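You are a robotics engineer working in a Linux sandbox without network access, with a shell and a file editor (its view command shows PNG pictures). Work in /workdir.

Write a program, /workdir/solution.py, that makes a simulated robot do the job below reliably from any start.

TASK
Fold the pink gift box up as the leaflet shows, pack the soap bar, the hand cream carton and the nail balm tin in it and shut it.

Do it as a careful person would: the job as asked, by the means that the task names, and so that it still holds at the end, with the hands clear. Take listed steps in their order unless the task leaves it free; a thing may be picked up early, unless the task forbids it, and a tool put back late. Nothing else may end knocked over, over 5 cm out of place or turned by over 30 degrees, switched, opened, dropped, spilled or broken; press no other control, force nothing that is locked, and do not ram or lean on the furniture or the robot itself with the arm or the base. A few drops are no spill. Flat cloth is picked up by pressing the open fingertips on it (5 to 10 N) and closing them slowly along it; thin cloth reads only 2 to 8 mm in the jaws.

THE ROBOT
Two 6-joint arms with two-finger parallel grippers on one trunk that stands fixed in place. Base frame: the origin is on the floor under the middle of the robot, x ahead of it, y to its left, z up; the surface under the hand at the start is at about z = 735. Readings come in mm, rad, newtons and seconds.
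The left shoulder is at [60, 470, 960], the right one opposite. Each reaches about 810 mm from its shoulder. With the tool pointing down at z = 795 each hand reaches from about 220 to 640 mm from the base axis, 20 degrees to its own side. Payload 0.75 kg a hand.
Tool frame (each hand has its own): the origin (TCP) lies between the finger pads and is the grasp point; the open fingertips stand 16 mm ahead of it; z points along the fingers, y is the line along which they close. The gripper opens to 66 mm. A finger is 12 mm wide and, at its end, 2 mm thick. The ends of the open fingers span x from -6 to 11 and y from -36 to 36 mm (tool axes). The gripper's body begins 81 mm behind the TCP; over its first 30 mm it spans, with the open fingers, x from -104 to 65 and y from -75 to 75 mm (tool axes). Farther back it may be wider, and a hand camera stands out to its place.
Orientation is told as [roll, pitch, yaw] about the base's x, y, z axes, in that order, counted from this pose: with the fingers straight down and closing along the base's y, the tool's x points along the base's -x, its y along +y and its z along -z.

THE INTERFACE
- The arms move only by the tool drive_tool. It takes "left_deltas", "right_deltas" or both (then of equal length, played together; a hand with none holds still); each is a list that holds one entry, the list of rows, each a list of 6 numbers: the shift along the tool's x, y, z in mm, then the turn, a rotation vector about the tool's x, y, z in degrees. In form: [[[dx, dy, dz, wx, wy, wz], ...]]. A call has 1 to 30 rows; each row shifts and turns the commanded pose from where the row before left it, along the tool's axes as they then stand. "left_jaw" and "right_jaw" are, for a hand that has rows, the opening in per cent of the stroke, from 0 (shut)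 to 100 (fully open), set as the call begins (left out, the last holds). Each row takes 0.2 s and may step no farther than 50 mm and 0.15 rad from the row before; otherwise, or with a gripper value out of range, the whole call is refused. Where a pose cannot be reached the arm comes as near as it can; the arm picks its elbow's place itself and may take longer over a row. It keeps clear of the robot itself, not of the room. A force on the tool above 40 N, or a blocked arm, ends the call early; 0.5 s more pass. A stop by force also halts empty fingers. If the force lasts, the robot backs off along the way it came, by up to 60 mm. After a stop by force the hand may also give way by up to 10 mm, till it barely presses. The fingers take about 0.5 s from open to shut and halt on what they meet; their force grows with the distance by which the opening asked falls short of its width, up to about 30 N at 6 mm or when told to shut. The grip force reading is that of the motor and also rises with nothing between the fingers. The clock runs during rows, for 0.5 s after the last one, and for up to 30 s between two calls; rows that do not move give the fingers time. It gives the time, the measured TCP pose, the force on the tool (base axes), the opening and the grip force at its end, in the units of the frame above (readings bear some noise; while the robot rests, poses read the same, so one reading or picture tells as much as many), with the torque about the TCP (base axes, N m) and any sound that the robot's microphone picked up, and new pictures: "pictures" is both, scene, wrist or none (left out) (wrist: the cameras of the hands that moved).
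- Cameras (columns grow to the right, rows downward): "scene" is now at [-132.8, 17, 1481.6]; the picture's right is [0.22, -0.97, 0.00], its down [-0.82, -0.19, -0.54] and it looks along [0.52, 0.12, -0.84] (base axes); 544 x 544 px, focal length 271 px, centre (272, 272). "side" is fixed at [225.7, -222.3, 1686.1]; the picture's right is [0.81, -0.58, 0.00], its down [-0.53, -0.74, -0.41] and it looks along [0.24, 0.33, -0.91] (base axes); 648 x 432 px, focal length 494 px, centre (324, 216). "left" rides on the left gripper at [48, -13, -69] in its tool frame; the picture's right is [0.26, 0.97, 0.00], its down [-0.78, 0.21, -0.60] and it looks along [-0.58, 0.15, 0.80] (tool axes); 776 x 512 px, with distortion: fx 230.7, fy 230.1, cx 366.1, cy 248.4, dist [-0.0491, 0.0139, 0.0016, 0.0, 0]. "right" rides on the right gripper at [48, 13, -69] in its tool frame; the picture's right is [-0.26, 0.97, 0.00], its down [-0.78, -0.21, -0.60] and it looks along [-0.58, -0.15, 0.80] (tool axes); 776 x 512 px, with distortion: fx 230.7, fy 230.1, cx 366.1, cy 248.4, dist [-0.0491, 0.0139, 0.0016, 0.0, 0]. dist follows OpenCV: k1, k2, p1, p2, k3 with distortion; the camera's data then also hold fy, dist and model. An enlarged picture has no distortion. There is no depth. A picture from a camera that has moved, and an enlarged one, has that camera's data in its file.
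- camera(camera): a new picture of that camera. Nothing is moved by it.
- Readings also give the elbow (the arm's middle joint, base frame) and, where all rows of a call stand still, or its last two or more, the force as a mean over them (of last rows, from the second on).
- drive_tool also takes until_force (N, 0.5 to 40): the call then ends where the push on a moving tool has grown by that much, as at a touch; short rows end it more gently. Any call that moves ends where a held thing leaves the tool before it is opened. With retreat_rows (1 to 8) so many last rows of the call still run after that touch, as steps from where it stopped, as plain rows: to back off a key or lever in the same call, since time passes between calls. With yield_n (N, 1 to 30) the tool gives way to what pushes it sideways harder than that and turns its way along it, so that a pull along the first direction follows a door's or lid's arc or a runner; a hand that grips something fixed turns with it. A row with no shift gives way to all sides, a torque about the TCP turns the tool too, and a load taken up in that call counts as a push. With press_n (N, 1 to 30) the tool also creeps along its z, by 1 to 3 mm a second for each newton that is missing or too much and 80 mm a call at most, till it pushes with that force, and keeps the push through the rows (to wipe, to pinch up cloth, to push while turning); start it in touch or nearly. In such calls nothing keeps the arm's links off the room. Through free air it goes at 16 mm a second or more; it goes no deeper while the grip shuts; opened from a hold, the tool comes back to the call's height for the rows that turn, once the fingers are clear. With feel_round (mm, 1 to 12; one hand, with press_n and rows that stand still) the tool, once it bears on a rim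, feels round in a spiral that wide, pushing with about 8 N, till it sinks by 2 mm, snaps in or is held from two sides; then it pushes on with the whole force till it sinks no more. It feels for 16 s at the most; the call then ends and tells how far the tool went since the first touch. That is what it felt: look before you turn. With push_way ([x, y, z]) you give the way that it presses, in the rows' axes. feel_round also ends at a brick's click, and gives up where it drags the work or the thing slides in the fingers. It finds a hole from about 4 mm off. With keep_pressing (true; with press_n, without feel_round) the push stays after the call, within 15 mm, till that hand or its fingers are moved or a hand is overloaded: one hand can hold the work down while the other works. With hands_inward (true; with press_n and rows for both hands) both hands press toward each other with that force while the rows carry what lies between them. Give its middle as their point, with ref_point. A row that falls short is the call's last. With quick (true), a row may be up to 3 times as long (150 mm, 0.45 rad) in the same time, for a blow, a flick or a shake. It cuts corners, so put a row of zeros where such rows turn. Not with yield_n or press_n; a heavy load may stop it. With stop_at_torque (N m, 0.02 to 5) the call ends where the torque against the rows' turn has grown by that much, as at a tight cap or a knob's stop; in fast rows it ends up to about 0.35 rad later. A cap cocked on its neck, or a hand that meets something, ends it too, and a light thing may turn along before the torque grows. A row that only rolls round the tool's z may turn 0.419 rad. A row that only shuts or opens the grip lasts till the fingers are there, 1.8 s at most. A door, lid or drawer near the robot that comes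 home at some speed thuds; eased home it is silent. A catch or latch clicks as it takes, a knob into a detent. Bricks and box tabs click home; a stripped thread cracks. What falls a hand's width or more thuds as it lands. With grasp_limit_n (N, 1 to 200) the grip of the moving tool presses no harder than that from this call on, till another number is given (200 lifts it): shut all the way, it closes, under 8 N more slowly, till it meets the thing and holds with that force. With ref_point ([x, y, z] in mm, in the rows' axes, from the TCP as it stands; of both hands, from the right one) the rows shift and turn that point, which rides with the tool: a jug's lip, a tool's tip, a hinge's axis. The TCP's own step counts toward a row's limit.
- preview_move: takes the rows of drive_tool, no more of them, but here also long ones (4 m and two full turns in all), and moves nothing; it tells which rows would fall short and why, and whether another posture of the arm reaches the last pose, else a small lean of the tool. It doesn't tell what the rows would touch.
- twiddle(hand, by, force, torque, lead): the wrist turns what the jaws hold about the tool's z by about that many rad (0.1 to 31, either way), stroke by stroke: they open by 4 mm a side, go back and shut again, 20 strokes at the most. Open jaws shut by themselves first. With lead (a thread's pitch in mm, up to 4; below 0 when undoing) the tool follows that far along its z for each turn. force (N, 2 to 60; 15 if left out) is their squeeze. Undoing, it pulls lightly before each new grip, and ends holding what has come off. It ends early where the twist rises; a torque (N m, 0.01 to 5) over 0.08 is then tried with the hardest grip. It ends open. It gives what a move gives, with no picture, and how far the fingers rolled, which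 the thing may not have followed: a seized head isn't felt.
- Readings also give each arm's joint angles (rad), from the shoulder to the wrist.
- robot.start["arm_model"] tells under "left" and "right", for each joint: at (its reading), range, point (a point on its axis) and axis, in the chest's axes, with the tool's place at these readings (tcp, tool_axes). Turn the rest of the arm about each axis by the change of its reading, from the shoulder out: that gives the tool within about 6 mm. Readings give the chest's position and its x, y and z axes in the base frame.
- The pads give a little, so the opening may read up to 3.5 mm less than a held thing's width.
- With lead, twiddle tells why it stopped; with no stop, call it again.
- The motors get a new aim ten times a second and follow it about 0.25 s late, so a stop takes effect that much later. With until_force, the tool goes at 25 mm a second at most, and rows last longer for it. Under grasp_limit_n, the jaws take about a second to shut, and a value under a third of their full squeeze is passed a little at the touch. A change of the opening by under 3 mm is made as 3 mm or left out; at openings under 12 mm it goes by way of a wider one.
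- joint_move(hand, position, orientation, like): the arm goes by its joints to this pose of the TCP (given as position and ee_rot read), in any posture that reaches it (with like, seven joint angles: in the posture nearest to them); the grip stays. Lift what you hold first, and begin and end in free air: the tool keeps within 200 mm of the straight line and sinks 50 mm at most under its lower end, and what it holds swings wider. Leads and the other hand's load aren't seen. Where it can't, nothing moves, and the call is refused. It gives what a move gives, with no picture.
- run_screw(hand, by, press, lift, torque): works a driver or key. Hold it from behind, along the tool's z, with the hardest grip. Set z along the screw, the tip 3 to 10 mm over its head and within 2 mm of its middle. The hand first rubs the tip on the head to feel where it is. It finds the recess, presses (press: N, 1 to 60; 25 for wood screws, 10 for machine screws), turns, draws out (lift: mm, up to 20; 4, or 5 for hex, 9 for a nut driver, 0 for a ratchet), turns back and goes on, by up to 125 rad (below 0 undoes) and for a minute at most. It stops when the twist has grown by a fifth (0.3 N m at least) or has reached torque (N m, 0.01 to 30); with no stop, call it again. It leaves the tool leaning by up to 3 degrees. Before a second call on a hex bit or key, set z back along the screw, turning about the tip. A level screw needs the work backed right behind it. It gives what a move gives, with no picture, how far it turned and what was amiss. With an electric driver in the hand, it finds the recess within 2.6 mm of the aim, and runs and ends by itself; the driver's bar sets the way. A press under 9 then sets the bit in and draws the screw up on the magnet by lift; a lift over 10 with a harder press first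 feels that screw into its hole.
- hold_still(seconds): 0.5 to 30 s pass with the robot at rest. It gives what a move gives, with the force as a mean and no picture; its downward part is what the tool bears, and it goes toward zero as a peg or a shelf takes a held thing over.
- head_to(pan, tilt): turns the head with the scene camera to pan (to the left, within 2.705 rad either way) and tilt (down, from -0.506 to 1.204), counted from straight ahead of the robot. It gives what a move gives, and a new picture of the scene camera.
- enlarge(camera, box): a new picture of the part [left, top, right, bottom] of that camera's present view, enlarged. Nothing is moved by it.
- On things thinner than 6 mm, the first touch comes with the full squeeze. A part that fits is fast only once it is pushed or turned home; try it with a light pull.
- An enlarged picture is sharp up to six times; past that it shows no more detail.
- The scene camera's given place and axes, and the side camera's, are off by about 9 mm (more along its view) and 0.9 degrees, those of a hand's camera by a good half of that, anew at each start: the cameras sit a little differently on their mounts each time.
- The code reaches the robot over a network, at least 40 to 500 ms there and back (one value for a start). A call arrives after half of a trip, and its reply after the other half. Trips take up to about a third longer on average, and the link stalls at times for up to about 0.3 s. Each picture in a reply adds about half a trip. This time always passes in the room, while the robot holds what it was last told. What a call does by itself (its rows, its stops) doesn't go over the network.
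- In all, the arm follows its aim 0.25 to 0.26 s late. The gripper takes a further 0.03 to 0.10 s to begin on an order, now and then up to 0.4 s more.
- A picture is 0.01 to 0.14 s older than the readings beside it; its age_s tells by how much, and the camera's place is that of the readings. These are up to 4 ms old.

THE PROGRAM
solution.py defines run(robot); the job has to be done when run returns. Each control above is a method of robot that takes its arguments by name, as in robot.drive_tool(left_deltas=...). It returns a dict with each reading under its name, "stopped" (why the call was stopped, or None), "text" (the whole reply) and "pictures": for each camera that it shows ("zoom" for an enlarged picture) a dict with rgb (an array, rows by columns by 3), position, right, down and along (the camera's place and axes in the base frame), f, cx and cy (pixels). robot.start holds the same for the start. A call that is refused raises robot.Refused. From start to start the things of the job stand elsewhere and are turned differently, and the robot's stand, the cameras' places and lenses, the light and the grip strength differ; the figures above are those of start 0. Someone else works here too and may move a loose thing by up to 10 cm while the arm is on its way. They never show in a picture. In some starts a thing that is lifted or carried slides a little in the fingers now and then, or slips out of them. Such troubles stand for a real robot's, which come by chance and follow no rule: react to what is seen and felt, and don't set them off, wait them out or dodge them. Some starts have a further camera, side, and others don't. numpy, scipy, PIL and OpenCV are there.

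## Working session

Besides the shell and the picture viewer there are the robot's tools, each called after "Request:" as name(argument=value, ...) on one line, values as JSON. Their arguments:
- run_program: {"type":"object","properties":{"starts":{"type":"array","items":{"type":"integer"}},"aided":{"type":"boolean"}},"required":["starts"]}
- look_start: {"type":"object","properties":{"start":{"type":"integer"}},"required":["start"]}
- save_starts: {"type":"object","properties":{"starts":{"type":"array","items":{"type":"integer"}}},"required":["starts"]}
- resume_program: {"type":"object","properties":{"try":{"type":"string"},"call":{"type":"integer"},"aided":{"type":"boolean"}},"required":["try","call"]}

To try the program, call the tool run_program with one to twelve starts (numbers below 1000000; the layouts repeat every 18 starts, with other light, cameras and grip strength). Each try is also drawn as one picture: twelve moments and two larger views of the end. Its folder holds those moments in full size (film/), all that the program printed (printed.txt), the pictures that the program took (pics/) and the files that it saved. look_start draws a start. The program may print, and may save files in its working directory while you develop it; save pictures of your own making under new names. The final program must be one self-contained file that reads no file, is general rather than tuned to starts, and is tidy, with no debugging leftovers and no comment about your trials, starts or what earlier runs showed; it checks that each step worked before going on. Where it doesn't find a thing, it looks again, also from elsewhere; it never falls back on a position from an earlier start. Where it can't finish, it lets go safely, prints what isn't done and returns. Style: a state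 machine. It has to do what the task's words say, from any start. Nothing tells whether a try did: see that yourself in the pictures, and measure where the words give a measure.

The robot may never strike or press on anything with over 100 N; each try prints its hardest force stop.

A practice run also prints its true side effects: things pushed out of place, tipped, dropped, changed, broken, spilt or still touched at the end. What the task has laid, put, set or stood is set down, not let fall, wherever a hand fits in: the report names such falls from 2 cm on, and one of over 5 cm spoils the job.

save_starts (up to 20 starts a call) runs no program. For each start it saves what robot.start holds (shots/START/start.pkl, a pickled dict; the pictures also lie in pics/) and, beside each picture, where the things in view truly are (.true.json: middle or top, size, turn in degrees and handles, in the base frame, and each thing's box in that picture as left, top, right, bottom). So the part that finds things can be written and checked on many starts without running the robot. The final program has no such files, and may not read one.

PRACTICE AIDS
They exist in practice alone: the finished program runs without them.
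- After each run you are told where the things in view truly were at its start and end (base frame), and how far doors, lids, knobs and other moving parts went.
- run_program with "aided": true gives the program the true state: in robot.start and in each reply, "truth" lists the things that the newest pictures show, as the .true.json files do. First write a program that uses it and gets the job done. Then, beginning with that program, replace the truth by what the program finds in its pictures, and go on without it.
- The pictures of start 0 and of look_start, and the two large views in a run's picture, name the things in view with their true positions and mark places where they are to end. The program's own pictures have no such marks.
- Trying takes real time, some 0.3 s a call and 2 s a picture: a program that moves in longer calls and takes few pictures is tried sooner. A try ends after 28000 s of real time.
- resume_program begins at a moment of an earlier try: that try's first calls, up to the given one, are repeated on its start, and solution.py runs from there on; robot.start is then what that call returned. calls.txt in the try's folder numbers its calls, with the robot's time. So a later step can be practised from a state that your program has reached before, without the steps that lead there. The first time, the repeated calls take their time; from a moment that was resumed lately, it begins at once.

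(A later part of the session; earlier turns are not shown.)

```bash
cd /workdir && cat dev/devkit.py dev/e1.py dev/e9.py; cat dev/fake.py; cat dry.sh drysum.py
```

```text
import pickle,time,traceback
np.set_printoptions(suppress=True,linewidth=200,precision=1)
OUT=open('out.txt','w')
def say(*a): print(*[round(float(x),1) if isinstance(x,(float,np.floating)) else x for x in a],file=OUT); OUT.flush()
Motion.say=lambda s,*a:None if a[0]=='search' and float(a[-1])>0.35 and s.robot.n>60 else say(*a)
NAMES={'pink gift box '+k:v for k,v in {'left side':'left','right side':'right','front wall':'front','wall top':'rim','inner wall':'inner','back wall':'back','lid':'lid','lid flap':'flap','left lid wing':'left wing','right lid wing':'right wing','left front ear':'left front ear','right front ear':'right front ear','left back ear':'left back ear','right back ear':'right back ear'}.items()}
def xyy(p): return np.r_[p.p[:2],bearing_of(p.R[:,0])]
def brief(ang): return ' '.join(f"{''.join(w[0] for w in k.split()) if ' ' in k else k[:3]}={ang[k]:.0f}" for k in PANELS if abs(ang.get(k,0))>1.5)
class Count:
    def __init__(s,r,n=0): s._r=r; s.n=n; s.start=r.start; s.Refused=r.Refused; s.last=r.start; s.T={t['name']:t for t in r.start.get('truth',[])}; s.clock=0
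    def __getattr__(s,k):
        f=getattr(s._r,k)
        def g(**kw):
            s.n+=1; r=s.last=f(**kw); s.clock=r.get('clock',s.clock)
            s.T.update({t['name']:t for t in r.get('truth') or []})
            for sd in SIDES:
                if np.linalg.norm(r.get(sd+'_wrist_force',0))>32: say('FORCE',s.n,sd,np.array(r[sd+'_wrist_force']))
            if r.get('heard'): say('SOUND',s.n,r['heard'])
            if r.get('stopped') or 'out of reach' in r.get('text',''): say('HALT',s.n,r['stopped'],[l for l in r['text'].split('\n') if 'reach' in l])
            return r
        return g
def _plain(o,memo,skip=('robot','reply','rgb','smooth','light','pink')):
    if isinstance(o,dict): return {'__d':[(_plain(k,memo,skip),_plain(v,memo,skip)) for k,v in o.items()]}
    if isinstance(o,(list,tuple)): return type(o)(_plain(v,memo,skip) for v in o)
    if type(o).__name__ in globals() and hasattr(o,'__dict__') and not isinstance(o,np.ndarray):
        if id(o) in memo: return {'__r':id(o)}
        memo[id(o)]=1
        return {'__c':type(o).__name__,'id':id(o),'v':_plain({k:v for k,v in o.__dict__.items() if k not in skip},memo,skip)}
    return o
def _build(o,memo):
    if isinstance(o,dict):
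        if '__d' in o: return {_build(k,memo):_build(v,memo) for k,v in o['__d']}
        if '__r' in o: return memo[o['__r']]
        x=memo[o['id']]=object.__new__(globals()[o['__c']]); x.__dict__.update(_build(o['v'],memo)); return x
    if isinstance(o,(list,tuple)): return type(o)(_build(v,memo) for v in o)
    return o
def dump(m,name):
    import zlib
    open(f'ck_{name}_{m.robot.n}.pkl','wb').write(zlib.compress(pickle.dumps(_plain({k:(np.uint8(np.minimum(v,40)) if k=='brink' else v) for k,v in m.__dict__.items() if k not in('robot','reply')},{}))))
def resume(cls,robot):
    import base64,zlib
    m=cls.__new__(cls); m.__dict__.update(_build(pickle.loads(zlib.decompress(base64.b64decode(CK))),{})); m.robot=Count(robot,CKN); m.tries=Counter(m.tries); m.tally=[]; return m
def keep(name,view,extra=None):
    d={k:getattr(view,k) for k in('focal','centre','dist')}; d.update(p=view.pose.p,R=view.pose.R,png=cv2.imencode('.png',view.rgb)[1],extra=extra)
    open(name+'.pkl','wb').write(pickle.dumps(d))
def report(s,plans):
    s.what=plans[0].move.what; s.tally=getattr(s,'tally',[])+[s.what]
    if s.tally.count(s.what)>(12 if 'move the box'==s.what else 8 if isinstance(plans[0].move,Fold) else 3): raise RuntimeError('too many tries')
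    for p in plans: say('  ',s.robot.n,'t=%d'%s.robot.clock,'cpu=%d'%time.process_time(),p.move.what,p.arm.side,p.cost+p.tightness,{k:v for k,v in p.way.__dict__.items() if np.isscalar(v) and k!='effort'},p.way.poses[1](TIP).round().astype(int),p.way.poses[1].R[:2,2])
Motion.report=report
Motion.measured=Motion.probe=Motion.seen=lambda s,*a:None
def why(j,move,place,n=2):
    say('why',move.what,'squeeze',j.free(place(move.swept)))
    for side in move.sides:
        arm=j.arms[side]; costs,paths,elbows=j.reach(move,place,arm); rows=[]
        for i in np.argsort(costs)[:min(150,np.isfinite(costs).sum())]:
            p=Plan(arm,move,move.ways[i],place,paths[i],elbows[i],costs[i]); T=[]
            for pose,gap,bulk,st in zip(p.way.poses,p.way.gaps,p.bulk,move.stages):
                fa=bulk[-7:]
                T.append([pose(BODY_POINTS)[:,2].min()-6,j.free((place@pose)(hand_points(round(gap))),move.meets)-4,j.free(fa)-FOREARM+5,hand_distance(pose,gap,st.shunned)*2-2,hand_distance(pose,gap,st.everything,False)-4,cdist(fa,place(st.everything[::8])).min(initial=120)-FOREARM])
            rows.append((np.min(T),p,np.array(T)))
        say(' ',side,'reachable',np.isfinite(costs).sum(),'of',len(costs))
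        for r,p,T in sorted(rows,key=lambda x:-x[0])[:n]: say('   ',p.cost,p.way.poses[1](TIP),p.way.poses[1].R[:,2],'table,fix,forefix,finger,body,fore',T.min(0),T.argmin(0))
def truth_carton(T,old):
    ang={NAMES[n]:t['now'] for n,t in T.items() if n in NAMES}; b=T.get('pink gift box')
    c=Carton(Pose(),{**old.angles,**ang}); obs=[]
    if b: c.angles['floor']=c.angles['back'] if b['tilt']>10 and abs(b['tilt']-c.angles['back'])<4 else 0
    for n,t in T.items():
        k=NAMES.get(n,'')
        if k in('front','back','lid','left','right') or 'ear' in k:
            o=np.array(PANELS[k][3]); obs.append((c.frame(k)(vec(*(o.min(0)+o.max(0))/2,0)),vec(*t['centre'])))
    if len(obs)<2: return c.at(old.pose)
    A,B=np.array(obs).swapaxes(0,1)
    return c.at(box_pose(*least_squares(lambda x:(box_pose(*x)(A)-B)[:,:2].ravel(),xyy(old.pose)).x))
def truth_of(reply): return {t['name']:t for t in reply.get('truth') or []}
def probe(s,arm,*tag):
    gap,force=arm.gap,s.carton.pose.R.T@arm.force
    s.robot.camera(camera=arm.side)
    T=truth_of(s.robot.last); b=T.get('pink gift box'); inv=s.carton.pose.inv()@s.M
    say('    ',*tag,'gap',gap,'F',force,'|',b and (inv(b['centre']),b['tilt']),brief({NAMES[n]:t['now'] for n,t in T.items() if n in NAMES}),
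        [(n[:4],(arm.true_pose().inv()@s.M)(t['centre']),round((t['yaw']-bearing_of(arm.true_pose().R[:,1]))%180-90),t['tilt']) for n,t in T.items() if 'gift' not in n and np.linalg.norm(s.M(t['centre'])-arm.true_pose().p)<60])
class Aided(Job):
    M=None
    def probe(s,arm,*tag):
        if tag[0] in('clamped','leg'): return
        row=['    ',*tag,'gap',arm.gap,'F',s.carton.pose.R.T@arm.force]
        if tag[0] in('ajar','ready','in','off'):
            snap(s,tag[0],(0,0,60),150); T=truth_of(s.robot.last)
            if T: c=truth_carton(T,s.carton.at(s.M.inv()@s.carton.pose)); row=['    ',tag[0],brief({k:c.angles[k] for k in('back','lid','flap','left wing','right wing')}),xyy(s.carton.pose.inv()@s.M@c.pose),(s.carton.pose.inv()@arm.true_pose())(TIP)]
        say(*row)
    def shot(s,view,name,**extra):
        keep(f'{name}_{s.robot.n:04d}',view,dict(T=truth_of(s.robot.last),M=(s.M.p,s.M.R),balls=[s.bulk(a) for a in s.arms.values()],box=(xyy(s.carton.pose),s.carton.angles),**extra))
    def seen(s,t,best,guesses):
        T=truth_of(s.robot.last)
        if s.M is None: s.M=s.carton.pose@truth_carton(T,s.carton).pose.inv()
        s.shot(t.view,'look',what=getattr(s,'what',''),guesses=[(xyy(g.pose),g.angles) for g in guesses],best=(xyy(best.pose),best.angles))
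        true=truth_carton(T,best.at(s.M.inv()@best.pose)); true=true.at(s.M@true.pose)
        say('  -> moved',xyy(guesses[0].pose.inv()@best.pose),'%.2f'%t.agreement(best),brief({k:v for k,v in best.angles.items() if abs(v-guesses[-1].angles[k])>3}),*(['| err',xyy(true.pose.inv()@best.pose),brief({k:d for k in PANELS if abs(d:=best.angles[k]-true.angles[k])>3})] if T else []))
    def hovered(s,t,found,shift):
        s.shot(t.view,'hover',what=s.what); T=truth_of(s.robot.last); true=s.M@truth_carton(T,found.at(s.M.inv()@found.pose)).pose
        if shift>1.2 or t.agreement(found)<0.7: say('    hover',len(t.features(found)[0]),'%.2f'%t.agreement(found),xyy(s.carton.pose.inv()@found.pose),'err',xyy(true.inv()@found.pose))
    def measured(s,g,view,guess,fits):
        t=truth_of(s.robot.last).get(g.name); M=s.M or Pose(); hand=view.size[0]>600
        if s.M: s.shot(view,'gift',name_=g.name,guess=(guess.p,guess.R),stance=g.stance,laden=any(a.laden for a in s.arms.values()))
        sh,st,p=max(fits,key=lambda f:f[0])
        say('     hand' if hand else '     scene',g.name[:4],*['%.2f'%f[0] for f in fits[:2]],*(['in box',xyy(s.carton.pose.inv()@p)] if s.is_in_box(p) else []),*(['moved',(guess.inv()@p).p] if hand else []),
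            *(['err',p((0,0,g.size[2]/2))-M(t['centre']),0 if g.round else (xyy(p)[2]-xyy(M)[2]-t['yaw']+90)%180-90,t['tilt']] if t else []))
def drive(j,state,stop=None,most=22):
    count={}; trouble=None
    while state and state.__name__!=stop:
        n=state.__name__; count[n]=count.get(n,0)+1
        if n!='survey' and not trouble: dump(j,n)
        if count[n]>most: say('GIVING UP in',n); return
        try:
            if trouble and n!='survey': j.step_back(j.let_go())
            state,trouble=state(),None
            if n=='survey': j.look()
        except (Trouble,j.robot.Refused) as e:
            say('TROUBLE',j.robot.n,e); count[n]+=4; trouble=e
    say('END',j.robot.n,j.robot.clock,time.process_time())
def whyteam(j,move,place):
    say('at',xyy(place))
    for side in move.sides:
        arm=j.arms[side]; works=[p for p in j.rank(move,place,arm) if j.tightness(p)<99]
        for h,sl in move.helpers if works else ():
            hs=[p for p in j.rank(h,place,j.other(arm)) if j.tightness(p)<99]
            b=max([(apart(p.bulk,w.bulk[sl]),p,w) for p in hs for w in works[:12]],key=lambda k:k[0],default=None)
            say(' ',side,'works',len(works),min(w.cost+w.tightness for w in works),h.what,len(hs),b and (round(b[0],1),b[1].way.poses[1](TIP),b[1].way.poses[1].R[:,2],round(b[1].cost,1),b[2].way.poses[1].R[:,2]))
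        if not works: say(' ',side,'no work; ranked',len(j.rank(move,place,arm)))
View.grey=1.0; Thing.fallen=False
def snap(j,name,spot=(0,-80,40),reach=130):
    cv2.imwrite(f'snap_{j.robot.n:04d}_{name}.png',j.zoom(j.carton.pose(spot),reach).rgb[...,::-1])
def resume2(cls,robot):
    global CK,CKN
    best=None
    for CK,CKN,st in CKS:
        j=resume(cls,robot); d=sum(np.abs(a.q-np.array(robot.start[s+'_joint angles'])[JOINTS]).sum() for s,a in j.arms.items())
        if best is None or d<best[0]: best=(d,j,getattr(j,st))
    say('resumed',best[0]*1000,best[1].robot.n); return best[1:]
class Steps(Aided):
    def move(s,arm,*poses,**kw):
        try: super().move(arm,*poses,**kw)
        finally:
          if arm.true_pose()(TIP)[2]<TABLE+130:
            v=s.zoom(s.carton.pose((0,-70,50)),110); T=truth_of(s.robot.last); im=v.rgb[...,::-1].copy()
            for sg in(1,-1):
                for p in v.project(arm.true_pose()((SKIN[::2]+(0,arm.gap/2,0))*(1,sg,1))): cv2.circle(im,tuple(np.int32(p)),0,(0,255,0),-1)
            cv2.imwrite(f'snap_{s.robot.n:04d}.png',im)
            c=truth_carton(T,s.carton.at(s.M.inv()@s.carton.pose)); inv=s.carton.pose.inv(); tip=(inv@arm.true_pose())(TIP)
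            say('  ',s.robot.n,arm.side[0],tip.round().astype(int),tip-(inv@arm.true_pose(arm.q_goal))(TIP),'g%.0f'%arm.gap,(inv.R@arm.force).round().astype(int),xyy(inv@s.M@c.pose),brief({NAMES[n]:t['now'] for n,t in T.items() if NAMES.get(n) in('front','rim','inner','left front ear','right front ear')}))
class Lid(Aided):
    split=True
    def probe(s,*a): pass
    def state(s,arm,tag=''):
        v=s.zoom(s.carton.pose((0,0,60)),150); T=truth_of(s.robot.last); s.shot(v,'lid')
        c=truth_carton(s.robot.T,s.carton.at(s.M.inv()@s.carton.pose)); here=s.M@truth_carton({k:t for k,t in T.items() if NAMES.get(k)!='lid'},c).pose; inv=here.inv()
        say('  ',s.robot.n,tag,arm.side[0],*[(inv@a.true_pose())(TIP).round().astype(int) for a in s.arms.values() if a.true_pose().p[2]<TABLE+200],'lag',inv.R@(arm.true_pose()(TIP)-arm.true_pose(arm.q_goal)(TIP)),'box',xyy(s.carton.pose.inv()@here),' '.join('%.0f%s'%(c.angles[k],'' if any(NAMES.get(n)==k for n in T) else '?') for k in('back','lid','flap')))
    def move(s,arm,*poses,**kw):
        for part in([[p] for p in poses] if s.split and poses else [poses]):
            try: super().move(arm,*part,**kw)
            finally: s.state(arm)
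def revive(cls,robot):
    j=resume(cls,robot); j.robot.n=986; j.note(robot.start); j.clicks=2
    for a in j.arms.values(): a.come_to_rest()
    for a in j.arms.values():
        a.heading=np.sign(j.parked(a)-a.postures(vec(370,150,880),TOOL_DOWN)[0][0])*vec(1,1,1,0,0,0); a.aim=a.aims([a.q],[NO_PUSH])[0]; old=a.droop.copy()
        a.aim=a.aim.nudged(-(vec(-2.4,0.8,-4.2,0.2,0.7,-0.2) if a.side=='left' else vec(1.3,0.9,-1.3,0.3,-0.2,-0.3))/vec(1,1,1,57,57,57))
    j.zoom(vec(370,170,TABLE),250)
    c=truth_carton(truth_of(j.robot.last),Carton(box_pose(363,172,-60)).bent({**LOCKED,'left back ear':87,'right back ear':87,'back':35,'left wing':95,'right wing':95,'flap':67}))
    j.carton=c.at(j.M@c.pose).bent(LOCKED); j.guesses=[]; j.look()
    for g in j.gifts: j.fixtures.pop(g.name,None)
    j.find_things=lambda:None
    say('box',xyy(j.carton.pose),brief(j.carton.angles))
    return j
def run(robot):
    j=Aided(Count(robot))
    try: drive(j,j.survey)
    except Exception: say(traceback.format_exc()[-900:])
def run(robot):
    Lid.split=False
    try: j=revive(Lid,robot); j.attempt(Shut(j.box))
    except Exception: say(traceback.format_exc()[-600:])
# dry run of the plan on a kinematic stand-in: fake.py layout...
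import sys,pickle,glob,os,numpy as np
os.environ['OMP_NUM_THREADS']='1'
sys.path.insert(0,'/workdir/tmp'); from truth import start
L=int(sys.argv[1]); os.makedirs(f'/tmp/fake/{L}',exist_ok=True); os.chdir(f'/tmp/fake/{L}')
for f in sorted(glob.glob('/workdir/src/[a-z]_*.py'))+['/workdir/dev/devkit.py']: exec(compile(open(f).read(),f,'exec'))
LAY=pickle.load(open('/workdir/tmp/layouts.pkl','rb'))[L]
class Fake:
    class Refused(Exception): pass
    def __init__(s,i): s.start=start(i); s.n=0; s.clock=0
class Dry(Job):
    def play(s,arm,path,push=None,jaw=None,rest=1,free=False,**o):
        if len(path): arm.q=np.array(path[-1]); arm.q_goal=arm.q.copy()
        if jaw is not None: arm.gap=max(jaw,34*(o.get('grasp_limit_n')==GENTLE_GRIP),6*(o.get('grasp_limit_n')==4))
        s.robot.n+=1; s.robot.clock+=0.2*(len(path)+rest)+0.8
    def wait(s,t): s.robot.clock+=t
    def report(s,plans): report(s,plans); s.did=plans[0]; s.before=s.carton
    def step_back(s,first):
        s.carton=s.guesses[0]; s.clicks=2; super().step_back(first)
    def look(s): pass
    def peer(s,*a): pass
    def measure(s,*a): return True
    def grip_offset(s,*a): return 0
    def approach(s,plan,load=()): s.travel(plan.arm, plan.path[0], None if len(load) else plan.way.gaps[0], load); return plan.poses
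    def find_things(s):
        for g in s.gifts+[s.tray]:
            s.record(g,s.carton.pose@g.seat if g.seat else g.pose or box_pose(*LAY['things'][g.name]).shifted(UP*4*(g is not s.tray))); g.seen=True
def make():
    j=Dry(Fake(L)); j.carton=Carton(box_pose(*LAY['box'])); j.home=j.carton.pose; j.brink=LAY['brink']
    j.fixtures['easel']=Solid(box_pose(*LAY['easel'])(EASEL)); j.find_things()
    for a in j.arms.values(): j.park(a)
    return j
if __name__=='__main__':
    j=make(); state=j.fold_side_walls
    try:
        for _ in range(60):
            state=state()
            if not state: say('DONE',j.robot.n,j.robot.clock,time.process_time()); break
    except Exception: say(traceback.format_exc()[-700:])
#!/bin/bash
export OMP_NUM_THREADS=1 OPENBLAS_NUM_THREADS=1
echo ${@:-$(seq 0 17)} | tr ' ' '\n' | xargs -P2 -I{} timeout 900 python3 /workdir/dev/fake.py {}
import sys,re
for L in sys.argv[1:] or range(18):
    out=[]; t=open(f'/tmp/fake/{L}/out.txt').read().split('\n'); st=''
    for l in t:
        m=re.match(r'(.*) costs (\S+)',l)
        if m: out.append(''.join(w[0] for w in m[1].split() if w!='the')+('%.0f'%float(m[2])))
        if l.startswith('station'): st=re.sub(r'[ .]+',',',l[9:l.index(']')].strip(' .'))
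        if 'move the box' in l: out.append('['+st+']')
    print(L,' '.join(out),[l for l in t if l][-1][:90])
```

```bash
cd /workdir && ls runs/076_start111/film runs/076_start111/pics | tail -30; cat tmp/sheet2.py; grep -n -i -E "stop|force" runs/076_start105/calls.txt | head; sed -n 1,5p runs/076_start105/calls.txt; wc -l runs/076_start1*/calls.txt
```

```text
872_zoom.json
872_zoom.png
873_zoom.json
873_zoom.png
877_zoom.json
877_zoom.png
878_zoom.json
878_zoom.png
879_zoom.json
879_zoom.png
880_zoom.json
880_zoom.png
881_zoom.json
881_zoom.png
882_zoom.json
882_zoom.png
883_zoom.json
883_zoom.png
884_zoom.json
884_zoom.png
885_zoom.json
885_zoom.png
886_zoom.json
886_zoom.png
887_zoom.json
887_zoom.png
888_zoom.json
888_zoom.png
889_zoom.json
889_zoom.png
import sys,glob,cv2,numpy as np,re
run,lo,hi,out=sys.argv[1],int(sys.argv[2]),int(sys.argv[3]),sys.argv[4]
fs=sorted((int(re.match(r'\d+',f.split('/')[-1])[0]),f) for f in glob.glob(f'runs/{run}/pics/*.png'))
fs=[(n,f) for n,f in fs if lo<=n<=hi]
ims=[]
S=int(sys.argv[5]) if len(sys.argv)>5 else 320
for n,f in fs:
    im=cv2.resize(cv2.imread(f),(S,S),interpolation=cv2.INTER_AREA); cv2.putText(im,str(n),(4,16),0,0.55,(0,0,255),2); ims.append(im)
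c=1280//S
while len(ims)%c: ims.append(np.zeros_like(ims[0]))
cv2.imwrite(out,np.vstack([np.hstack(ims[i:i+c]) for i in range(0,len(ims),c)]))
print([n for n,f in fs])
1 4.1 s drive_tool
2 8.3 s drive_tool
3 9.5 s head_to
4 9.7 s enlarge
5 16.1 s drive_tool
   994 runs/076_start100/calls.txt
   986 runs/076_start101/calls.txt
   945 runs/076_start102/calls.txt
  1239 runs/076_start103/calls.txt
   990 runs/076_start104/calls.txt
  1316 runs/076_start105/calls.txt
   952 runs/076_start106/calls.txt
   940 runs/076_start107/calls.txt
   968 runs/076_start108/calls.txt
   974 runs/076_start109/calls.txt
  1628 runs/076_start110/calls.txt
   827 runs/076_start111/calls.txt
 12759 total
```

```bash
cd /workdir && python3 tmp/sheet2.py 076_start111 830 850 tmp/a.png 256; ls runs/076_start105/pics/*.png | wc -l;  ls runs/076_start105/pics/*.png | sed 's/.*\///;s/_.*//' | sort -n | tail -130 | tr '\n' ' '
```

```text
[830, 832]
179
244 291 292 294 322 323 325 332 347 348 350 356 370 371 373 382 383 386 391 406 407 409 421 422 424 431 445 446 449 458 459 463 473 474 476 481 502 503 506 511 544 545 548 561 563 566 617 618 620 650 651 653 704 705 707 735 736 738 782 783 786 828 829 832 867 868 870 907 908 910 951 952 954 987 988 990 1024 1025 1027 1081 1082 1084 1120 1121 1123 1158 1159 1161 1204 1205 1207 1231 1232 1234 1244 1245 1247 1257 1258 1267 1268 1269 1272 1281 1282 1283 1286 1295 1296 1305 1306 1307 1308 1310 1319 1320 1329 1330 1331 1332 1333 1336 1343 1344 1345 1346 1347 1349 1359 1386 
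```

View /workdir/tmp/a.png

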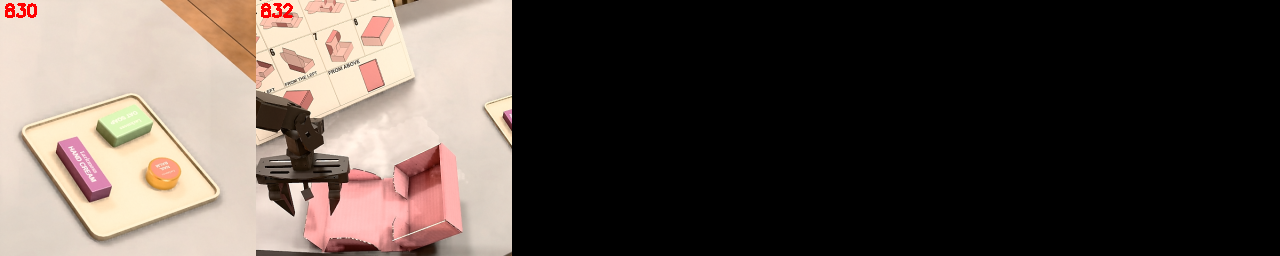

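```bash
cd /workdir && python3 tmp/sheet2.py 076_start111 851 873 tmp/a.png 256; python3 tmp/sheet2.py 076_start105 540 1240 tmp/b.png 160;  python3 - <<E
import cv2,numpy as np,glob
ns=[544,561,617,650,704,735,782,828,867,907,951,987,1024,1081,1120,1158,1204,1231,1244,1257]
ims=[]
for n in ns:
    im=cv2.resize(cv2.imread(glob.glob(f'runs/076_start105/pics/{n:03d}_*.png')[0]),(256,256),interpolation=cv2.INTER_AREA); cv2.putText(im,str(n),(4,16),0,0.55,(0,0,255),2); ims.append(im)
cv2.imwrite('tmp/b.png',np.vstack([np.hstack(ims[i:i+5]) for i in range(0,20,5)]))
E
```

```text
[856, 857, 859, 866, 867, 869, 870, 871, 872, 873]
[544, 545, 548, 561, 563, 566, 617, 618, 620, 650, 651, 653, 704, 705, 707, 735, 736, 738, 782, 783, 786, 828, 829, 832, 867, 868, 870, 907, 908, 910, 951, 952, 954, 987, 988, 990, 1024, 1025, 1027, 1081, 1082, 1084, 1120, 1121, 1123, 1158, 1159, 1161, 1204, 1205, 1207, 1231, 1232, 1234]
```

View /workdir/tmp/a.png

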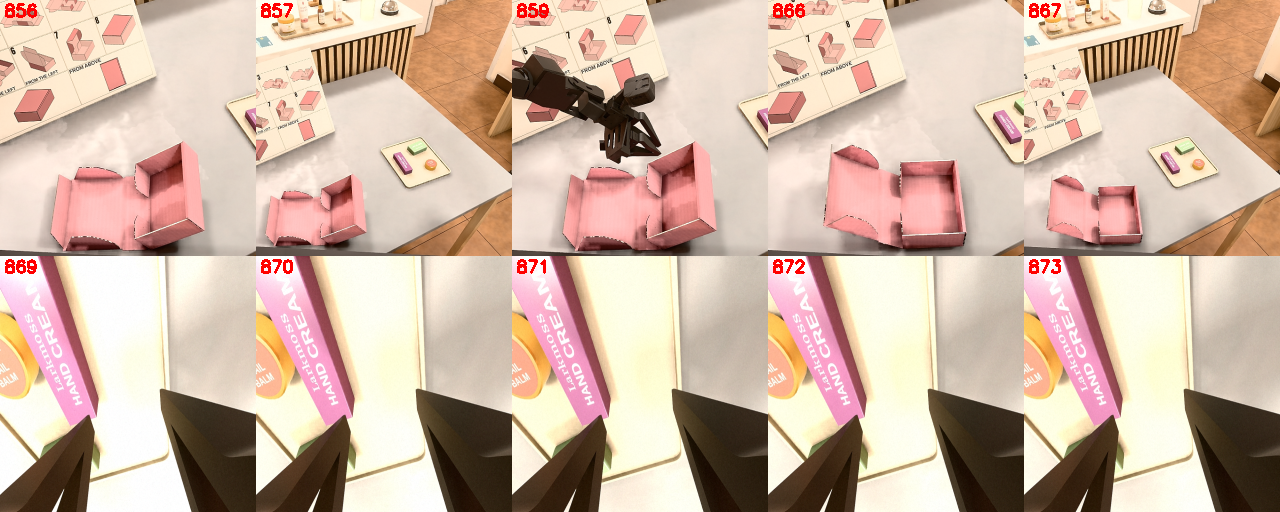

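View /workdir/tmp/b.png

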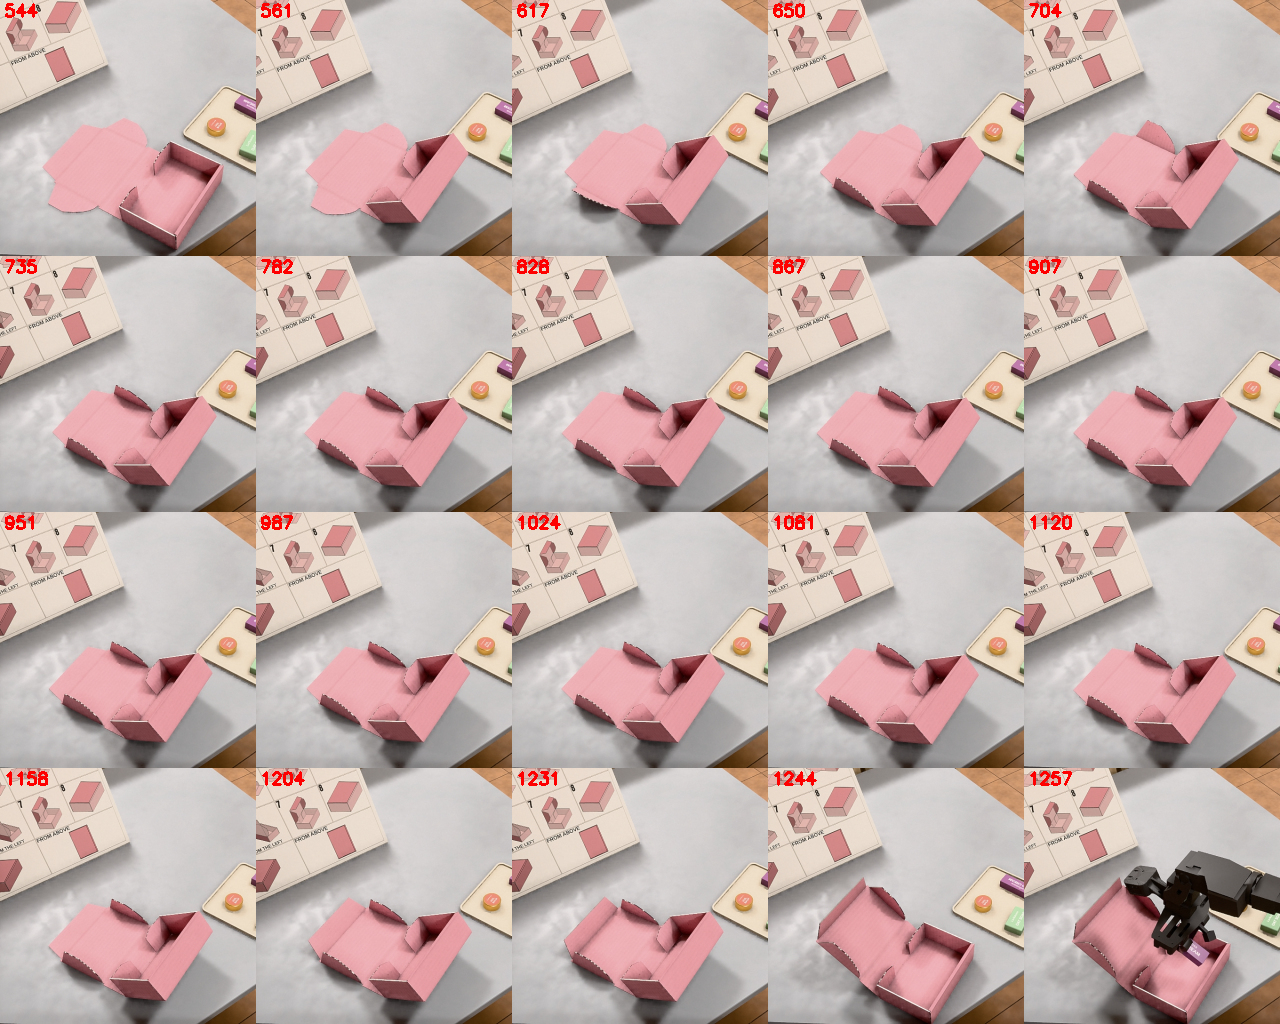

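```bash
cd /workdir && sed -n '1,/^class Lead/p' src/h_moves.py; cat src/c_motion.py src/d_finger.py
```

```text
# ---------------------------------------------------------------- folding moves
# A move is worked out in the box frame, from a carton that lies at the origin.

X_AXIS, Y_AXIS = vec(1, 0, 0), vec(0, 1, 0)
NO_PUSH = np.zeros(3)
FLIPS = (1, -1)
DWELL = 8.0
LOCKED = dict.fromkeys(("left", "right", "front", "rim", "inner", "left front ear", "right front ear"), 90)
FULL_GRIP = 200
FORK_GAP = 60
SKIN = Solid(finger_corners(1, 0, 60)).edge_points(1.5)
SHUT_SKIN = np.vstack([SKIN, SKIN * (1, -1, 1)])


def side_of(name):
    return -1 if "left" in name else 1


def drawn_back(pose, distance):
    return pose.shifted(-distance * pose.R[:, 2])


def clamp(box, name, spot, inward, pitch, flip):
    """The tool pose with a fingertip on each face of a panel, pointing along `inward` turned by the pitch."""
    frame = box.frame(name)
    normal = frame.R[:, 2]
    return tool_pose(frame(vec(*spot, 0)), turn(normal, pitch) @ axes_of(frame.R @ inward, flip * normal))


def press_on(box, name, spot, R, finger, gap):
    """The tool pose at which one finger, with its tip over a spot, just touches a panel's outer face."""
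    frame, edges = box.frame(name), PANEL_EDGES[name]
    pose = tool_pose(frame(vec(*spot, 0)), R, TIP + (0, finger * (gap / 2 + 0.4), 0))
    skin = (frame.inv() @ pose)((SKIN + (0, gap / 2, 0)) * (1, finger, 1) if gap else SHUT_SKIN)
    over = (skin[:, :2] @ edges[:, :2].T + edges[:, 2] < 0).all(1)
    return pose.shifted(-frame.R[:, 2] * (skin[over, 2].max() + CARD / 2))


def pad(finger, gap, depth=0.0):
    """The point of a finger's inner face that lies `depth` behind its tip."""
    return TIP + (0, finger * (gap / 2 - 0.4 + 0.095 * depth), -depth)


class Pin(Move):
    """Bears on the box with shut fingers, clear of all that stands up in the given stages."""

    def __init__(self, ways, stages, force):
        points = np.vstack([stage.everything for stage in stages])
        points = points[np.unique(np.round(points / 3), axis=0, return_index=True)[1]]
        super().__init__("hold the box down", ways, [Stage(points[points[:, 2] > CARD + 2])] * 2)
        self.force = force

    @staticmethod
    def way(touch, effort):
        return Way([drawn_back(touch, 25).shifted(8 * UP), touch.shifted(5 * UP)], 0, effort, touch=touch)

    @classmethod
    @lru_cache(None)
    def ways_to(cls, xs, ys, on_wall=False, effort=0.0):
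        """Ways to set the fingertips on a flat panel, or the fingers' flank on a side wall."""
        ways = []
        for lean, azimuth, yaw in product((0, 15, 27, 38, 48, 60), range(0, 360, 30), range(0, 360, 45)):
            R = axes_of(pointing(azimuth, lean), pointing(yaw))
            skin = (SHUT_SKIN - TIP) @ R.T
            for x in xs:
                if -np.sign(x) * R[0, 2] > 0.5 if on_wall else lean < 50 and (lean or not azimuth):
                    flank = skin[np.abs(12 - np.sign(x) * skin[:, 0]) < 1.2] if on_wall else skin
                    tip = vec(x, 0, HEIGHT + 1 if on_wall else CARD) - flank[flank[:, 2].argmin()]
                    ways += [cls.way(tool_pose(tip + y * Y_AXIS, R), effort + (lean / (70 if on_wall else 40)) ** 2)
                             for y in ys]
        return ways

    @classmethod
    def behind(cls, stages):
        xs = (-65, -30, 30, 65)
        return cls(cls.ways_to(xs, (30, 85)) + cls.ways_to(xs, (150,), effort=3), stages, 11)

    def perform(self, job, plan):
        job.approach(plan)
        arm, touch = plan.arm, plan.place @ plan.way.touch
        job.move(arm, touch.shifted(7 * UP), free=True)
        if touch(TIP)[2] > TABLE + 20:
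            job.settle(arm, touch.shifted(4 * UP), 0.9)
        job.move(arm, touch.shifted(0.5 * UP), speed=2, rest=0)
        job.press(arm, self.force)

    def release(self, job, plan):
        job.move(plan.arm, plan.poses[1], speed=3, push=NO_PUSH, rest=0)
        job.move(plan.arm, plan.poses[0])


class Fold(Move):
    """Lifts a flat panel or bends it over: one fingertip bears inside the crease while the other draws the edge in."""

    POISE, SLACK, ROLL = 1.0, 14, 35  # the hand's roll at rest, once a lifted panel has sprung back, and at most
    LIFTED, PUSH = 39, 13

    def __init__(self, box, name, top, inset):
        parent, point, axis, outline = PANELS[name]
        self.axis = vec(*axis, 0)
        self.out = cross(UP, self.axis)
        corners = np.c_[outline, np.zeros(len(outline))]
        widths = (corners - vec(*point, 0)) @ self.out
        self.width = widths.max()
        self.middle = corners[widths > self.width - 0.5].mean(0) - self.width * self.out
        self.name, self.angle, self.top = name, max(0, box.angles[name]), top
        self.pinch = 4 + np.ptp(corners @ self.axis) / 35
        self.straddle = min(inset, FULL_GAP - 4.5 - self.width * cosd(self.angle - 3))
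        if self.angle < self.LIFTED:
            self.inset = self.straddle = min(self.straddle, 14)
            keys = [(self.angle, self.POISE, 66), (self.angle + 22, self.ROLL / 2, 60), (45, self.ROLL, 66),
                    (80, self.ROLL, 26)]
        else:
            self.inset = inset
            keys = [(self.angle, self.POISE, 66), (self.angle, self.last_roll(), 66), (top, self.last_roll(), 10)]
        keys, ways = keys[:1] + keys, []
        for along, pitch, flip in product((0,) if "wing" in name else (-30, 0, 30), range(-36, 37, 12), FLIPS):
            way = Way([None] * len(keys), [key[2] for key in keys], (pitch / 20) ** 2 + (along / 40) ** 2,
                      along=along, pitch=pitch, flip=flip)
            way.poses = [self.pose(way, roll, gap) for _, roll, gap in keys]
            way.poses[0] = way.poses[0].shifted(58 * UP + (self.inset - self.straddle) * self.out)
            ways.append(way)
        touch = (parent, name, name + " front ear", name + " back ear")
        super().__init__("fold the " + name, ways, [Stage.of(box.bent({name: key[0]}), touch) for key in keys])
        self.outcomes = [box.bent({name: 46 if self.angle < self.LIFTED else SET_SHARE * top - 5})]
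        self.swept = swept([box.bent({name: angle}).points() for angle in range(50, top, 10)])

    def pose(self, way, roll, gap):
        """The inner fingertip stands at the inset while the hand rolls over it."""
        R = turn(self.axis, roll) @ turn(self.out, way.pitch) @ axes_of(-UP, way.flip * self.out)
        corner = pad(-way.flip, gap) - (4.85 * np.sign(R[2, 0]) * bool(way.pitch), 0, 0)
        return tool_pose(self.middle - self.inset * self.out + way.along * self.axis + 3.5 * UP, R, corner)

    def last_roll(self):
        """The roll that keeps the inner finger clear of the panel when it is bent farthest."""
        left = 178.5 - self.top
        slope = np.degrees(np.arctan2(self.width * sind(left), self.width * cosd(left) - self.inset + 3))
        return np.clip(85 - slope, 25, self.ROLL) if self.top > 120 else self.ROLL

    def span(self, angle, roll):
        """The gap at which the outer finger holds the panel at an angle."""
        depth = self.width * sind(angle - roll) - self.inset * sind(roll)
        by_edge = self.inset * cosd(roll) + self.width * cosd(angle - roll) - 0.095 * depth - 1
        return max(by_edge, (self.inset * sind(angle) + 1) / sind(angle - roll) if angle - roll > 60 else 0)

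    def perform(self, job, plan):
        arm, (hover, level) = plan.arm, job.approach(plan)[:2]

        def pose(*key):
            return plan.place @ self.pose(plan.way, *key)
        job.move(arm, hover.shifted(-52 * UP), speed=12, free=True)
        job.move(arm, level.shifted(6 * UP), speed=3, free=True)
        job.settle(arm, level.shifted(6 * UP), tries=2)
        job.move(arm, level, speed=2, rest=0)
        job.press(arm, self.PUSH)
        self.inset = (self.middle - (plan.place.inv() @ arm.true_pose())(pad(-plan.way.flip, arm.gap))) @ self.out
        (self.lift if self.angle < self.LIFTED else self.bend)(job, arm, pose)
        job.move(arm, level.shifted(6 * UP), push=NO_PUSH, speed=4, rest=0)
        job.move(arm, hover)

    def lift(self, job, arm, pose):
        """Pinches the panel's edge and rolls it up until it yields to the jaws; the box creeps, so only for a few strokes."""
        angle = self.angle
        for _ in range(3 if self.inset < 12 else 4):
            gap = self.span(angle, 0)
            job.move(arm, pose(np.clip(0.35 * angle - 1.6, self.POISE, 4), gap + 3), speed=1.5, jaw=gap + 3,
                     grasp_limit_n=self.pinch)
            if angle < 8:
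                self.level(job, arm, lambda roll: pose(roll, gap + 3))
            job.move(arm, jaw=gap - 16, rest=2, push=-(self.pinch + 9) * UP)
            job.say("stroke", self.inset, angle, gap, arm.gap)
            yielded = arm.gap < gap - 12
            angle = min(34, SET_SHARE * self.roll_up(job, arm, pose, angle) - 7)
            job.move(arm, pose(self.SLACK, arm.gap), speed=12, rest=0, push=-self.PUSH * UP)
            self.let_go(job, arm, pose, self.SLACK, 10)
            if yielded:
                return
        job.guesses.insert(0, job.carton.bent({self.name: angle}))

    def level(self, job, arm, rolled):
        """Feels for the table with the outer fingertip and brings it just down to it, so the inner one bears the load."""
        outer = max(pad(1, arm.gap), pad(-1, arm.gap), key=lambda tip: rolled(self.ROLL)(tip)[2])
        job.move(arm, *map(rolled, np.linspace(self.POISE, -2.2, 10)), push=-(self.pinch + 9) * UP)
        table = arm.reading(outer)[2]
        job.move(arm, *map(rolled, np.linspace(-2.2, 0.5, 6)))
        roll = 0.5
        while roll > -2.4 and (height := arm.reading(outer)[2] - table) > 0.12:
            roll -= max(0.15, 0.5 * height)
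            job.move(arm, rolled(roll))
        job.say("level", roll, arm.reading(outer)[2] - table)

    def roll_up(self, job, arm, pose, angle):
        """Rolls the hand, and with it the pinched edge, over the inner fingertip; gives the panel's new angle."""
        while angle > 12 and self.span(angle, 0) > arm.gap + 3.5:
            angle += 1
        rolls = np.linspace(0, self.ROLL, 9)[1:]
        angles = rolls + np.degrees(np.arcsin(np.minimum(0.9, sind(angle + 1) + self.inset * sind(rolls) / self.width)))
        job.move(arm, *[pose(roll, self.span(bent, roll) - roll / 9) for roll, bent in zip(rolls, angles)], speed=6, rest=8)
        return angles[-1]

    def bend(self, job, arm, pose):
        """Shuts the jaws step by step, so that the outer finger bends the panel past upright."""
        last = self.span(self.angle, 6)
        job.move(arm, pose(6, min(last, FULL_GAP)), speed=4, jaw=last, rest=0)
        for angle in np.linspace(self.angle, self.top, 120):
            roll = np.clip(angle - 72, 6, self.last_roll())
            gap = self.span(angle, roll)
            if last - gap > (2 if angle == self.top else 5.5):
                job.move(arm, pose(roll, gap), speed=30, jaw=gap, rest=0, grasp_limit_n=14)
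                last = gap
                if arm.gap > gap + 13:
                    job.say("jammed", angle, gap, arm.gap)
                    return self.let_go(job, arm, pose, roll, 6)
        if self.top > 120:
            job.move(arm, pose(roll, gap), speed=3, push=-16 * UP, jaw=0, rest=2)
        job.wait(DWELL)
        job.probe(arm, "bent", self.inset, gap)
        return self.let_go(job, arm, pose, roll, 6)

    def let_go(self, job, arm, pose, roll, push):
        for gap in np.linspace(arm.gap, FULL_GAP, 2 + int((FULL_GAP - arm.gap) / 9))[1:]:
            job.move(arm, pose(roll, gap), jaw=gap, rest=0, speed=12, grasp_limit_n=FULL_GRIP, push=-push * UP)
        job.move(arm, pose(self.POISE, FULL_GAP), speed=12, rest=0, push=-self.PUSH * UP)


class Lead(Move):


# ---------------------------------------------------------------- motion

JOINT_PACE = vec(1.6, 1.6, 1.3, 0.8, 0.8, 0.8)


def tool_pose(point, R, at=TIP):
    """The tool pose that puts the tool's point `at` on `point`."""
    return Pose(np.asarray(point, float) - R @ at, R)


class Motion:
    """Turns paths of true tool poses into the robot's rows."""

    def __init__(self, robot):
        self.robot = robot
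        self.arms = {side: Arm(side, robot.start) for side in SIDES}
        self.clicks = 0

    def other(self, arm):
        return self.arms["right" if arm.side == "left" else "left"]

    def note(self, reply):
        self.clicks += str(reply.get("heard", "")).count("click")
        for arm in self.arms.values():
            arm.read(reply)
        return reply

    def line(self, arm, poses, speed, q=None):
        """Joint readings along straight pieces through the poses, `speed` mm a row at the fingertips."""
        q = arm.q_goal if q is None else q
        here, path = arm.true_pose(q), []
        for goal in poses:
            start, end, w = here(TIP), goal(TIP), rotvec(goal.R @ here.R.T)
            count = int(max(1, np.ceil(np.linalg.norm(end - start) / speed), np.ceil(np.linalg.norm(w) * 200 / max(speed, 10))))
            for share in np.arange(1, count + 1) / count:
                q, miss = arm.solve(tool_pose(start + (end - start) * share, rot(w * share) @ here.R), q)
                if miss > 3:
                    raise Trouble(f"the {arm.side} hand can't reach {np.round(end)}")
                path.append(q)
            here = goal
        return path

    def play(self, arm, path, push=None, jaw=None, rest=1, free=False, **options):
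        """Runs a joint path; `push` is a force in N, or one for each row. A free move teaches how the arm droops."""
        pushes = np.atleast_2d(arm.push if push is None else push)
        count = max(len(path), len(pushes)) + rest
        path = list(path) + [path[-1] if len(path) else arm.q_goal] * (count - len(path))
        aims = arm.aims(path, np.vstack([pushes, np.repeat(pushes[-1:], count - len(pushes), 0)]))
        if jaw is not None:
            options[arm.side + "_jaw"] = float(np.clip(100 * jaw / FULL_GAP, 0, 100))
        idle = self.other(arm)
        while aims:
            idle_aim, (rows, marks) = idle.aim, self.rows(arm, aims)
            reply = self.drive(arm, rows, **options)
            halt = reply["stopped"] or ("out of reach" in reply["text"] and "a pose was out of reach")
            if halt and (arm.laden or "left the tool" not in halt):
                arm.come_to_rest()
                raise Trouble(f"the {arm.side} hand was stopped: {halt}")
            if halt:
                row = re.search(r"row (\d+)", halt)
                marks = [0] + marks[:int(row.group(1)) - 1] if row else marks
                self.drive(idle, self.rows(idle, [idle_aim])[0])
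            aims = aims[marks[-1]:]
        if free and not arm.push.any():
            arm.learn_droop(0.5)

    def drive(self, arm, rows, **options):
        """One call of the robot. A stop makes the next rows of both arms count from their readings."""
        reply = self.note(self.robot.drive_tool(**{arm.side + "_deltas": [rows]}, **options))
        if reply["stopped"]:
            for each in self.arms.values():
                each.aim = each.reading
        return reply

    @staticmethod
    def rows(arm, aims):
        """One call's rows toward the aims, and how many aims are reached after each row."""
        rows, marks, done = [], [], 0
        while len(rows) < 30 and done < len(aims):
            step, back = arm.aim.twist_to(aims[done]), arm.aim.R.T
            parts = 1 + int(max(np.linalg.norm(step[:3]) / 48, np.linalg.norm(step[3:]) / 0.145))
            rows.append((np.r_[back @ step[:3], np.degrees(back @ step[3:])] / parts).tolist())
            arm.aim = arm.aim.nudged(step / parts)
            done += parts == 1
            marks.append(done)
        return rows, marks

    def move(self, arm, *poses, speed=20, free=False, **options):
        """Moves the tool in straight pieces through the poses."""
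        path = self.line(arm, poses, speed)
        if free and path and speed > 8:
            last = path[-2] if len(path) > 1 else arm.q_goal
            path[-1:] = [last + (path[-1] - last) * share for share in (0.55, 0.85, 1.0)]
        self.play(arm, path, free=free, **options)

    def press(self, arm, force):
        self.play(arm, [], np.linspace(arm.push, -force * UP, 3))

    def wait(self, seconds):
        self.note(self.robot.hold_still(seconds=seconds))

    def settle(self, arm, goal, within=1.2, tries=4):
        """Corrects a free hand until its fingertips read close to the goal."""
        q = arm.solve(goal, arm.q)[0]
        for _ in range(tries):
            if np.linalg.norm(arm.true_pose()(TIP) - goal(TIP)) < within:
                break
            arm.q_goal = arm.q.copy()
            self.play(arm, [(q + arm.q) / 2, q], free=True)


# ---------------------------------------------------------------- fingers in the hand cameras

def finger_corners(finger, gap=FULL_GAP, length=34.0):
    """Corners of the last `length` mm of a finger (+1 or -1) in the tool frame, the tip's four first."""
    tip = [(x, y, 0) for y in (-0.42, 1.29) for x in (-1.37, 8.33)]
    flare = [(-0.35, 0.095), (0.24, 0.095), (-0.377, 0.43), (0.206, 0.43)]
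    root = [(x + dx * length, y + dy * length, -length) for (x, y, _), (dx, dy) in zip(tip, flare)]
    return (np.array(tip + root) + (0, gap / 2, 16)) * (1, finger, 1)


def steepest(profile, offsets):
    """Per row: the height and the interpolated place of the profile's peak."""
    best = profile.argmax(1)
    rows, k = np.arange(len(best)), np.clip(best, 1, profile.shape[1] - 2)
    before, peak, after = profile[rows, k - 1], profile[rows, k], profile[rows, k + 1]
    fine = np.clip(0.5 * (before - after) / np.minimum(before - 2 * peak + after, -1e-9), -1, 1)
    return np.where(best == k, peak, 0), offsets[k] + fine * (offsets[1] - offsets[0])


def find_mount(picture, sign):
    """The hand camera's pose in the tool frame, from the outline of the open fingers."""
    along = unit(vec(-0.5778, 0.153 * sign, 0.8017))
    right = unit(cross(cross(along, vec(0.256 * sign, 0.9667, 0)), along))
    nominal = Pose((47.5, -12.6 * sign, -69.4), np.c_[right, cross(along, right), along])
    view, x = View(picture, nominal), np.zeros(6)
    for radius in (36, 24, 12, 6, 3, 3):
        pose, points, normals = nominal.nudged(x), [], []
        for corners in (finger_corners(1), finger_corners(-1)):
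            uv = view.project(corners, pose)
            hull = ConvexHull(uv).vertices
            for a, b in zip(hull, np.roll(hull, -1)):
                length = np.linalg.norm(uv[b] - uv[a])
                if min(a, b) < 4 and length > 5:
                    for share in np.linspace(2 / length, 1 - 2 / length, int(min(12, length / 2.5))):
                        points.append(corners[a] + (corners[b] - corners[a]) * share)
                        normals.append((uv[b] - uv[a])[::-1] * (1, -1) / length)
        points, normals = np.array(points), np.array(normals)
        offsets = np.arange(-radius - 3, radius + 3.1, 0.5)
        uv = view.project(points, pose)
        light = view.sample(view.light, uv[:, None] + offsets[:, None] * normals[:, None])
        rise, shift = steepest((light[:, 8:-4] - light[:, 4:-8]) * (light[:, :-12] < 100), offsets[6:-6])
        seen = rise > 20
        edges = uv + shift[:, None] * normals

        def misfit(x):
            across = ((view.project(points, nominal.nudged(x)) - edges) * normals).sum(1)
            return np.r_[across[seen], x[:3] / 10, x[3:] / 0.015]
        fit = least_squares(misfit, x, loss="soft_l1" if radius > 6 else "cauchy", f_scale=max(0.5, radius / 8),
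                            x_scale=[1, 1, 1, 0.005, 0.005, 0.005])
        x = fit.x
    return nominal.nudged(x), (np.abs(fit.fun[:-6]) < 0.7).sum() / len(points)
```

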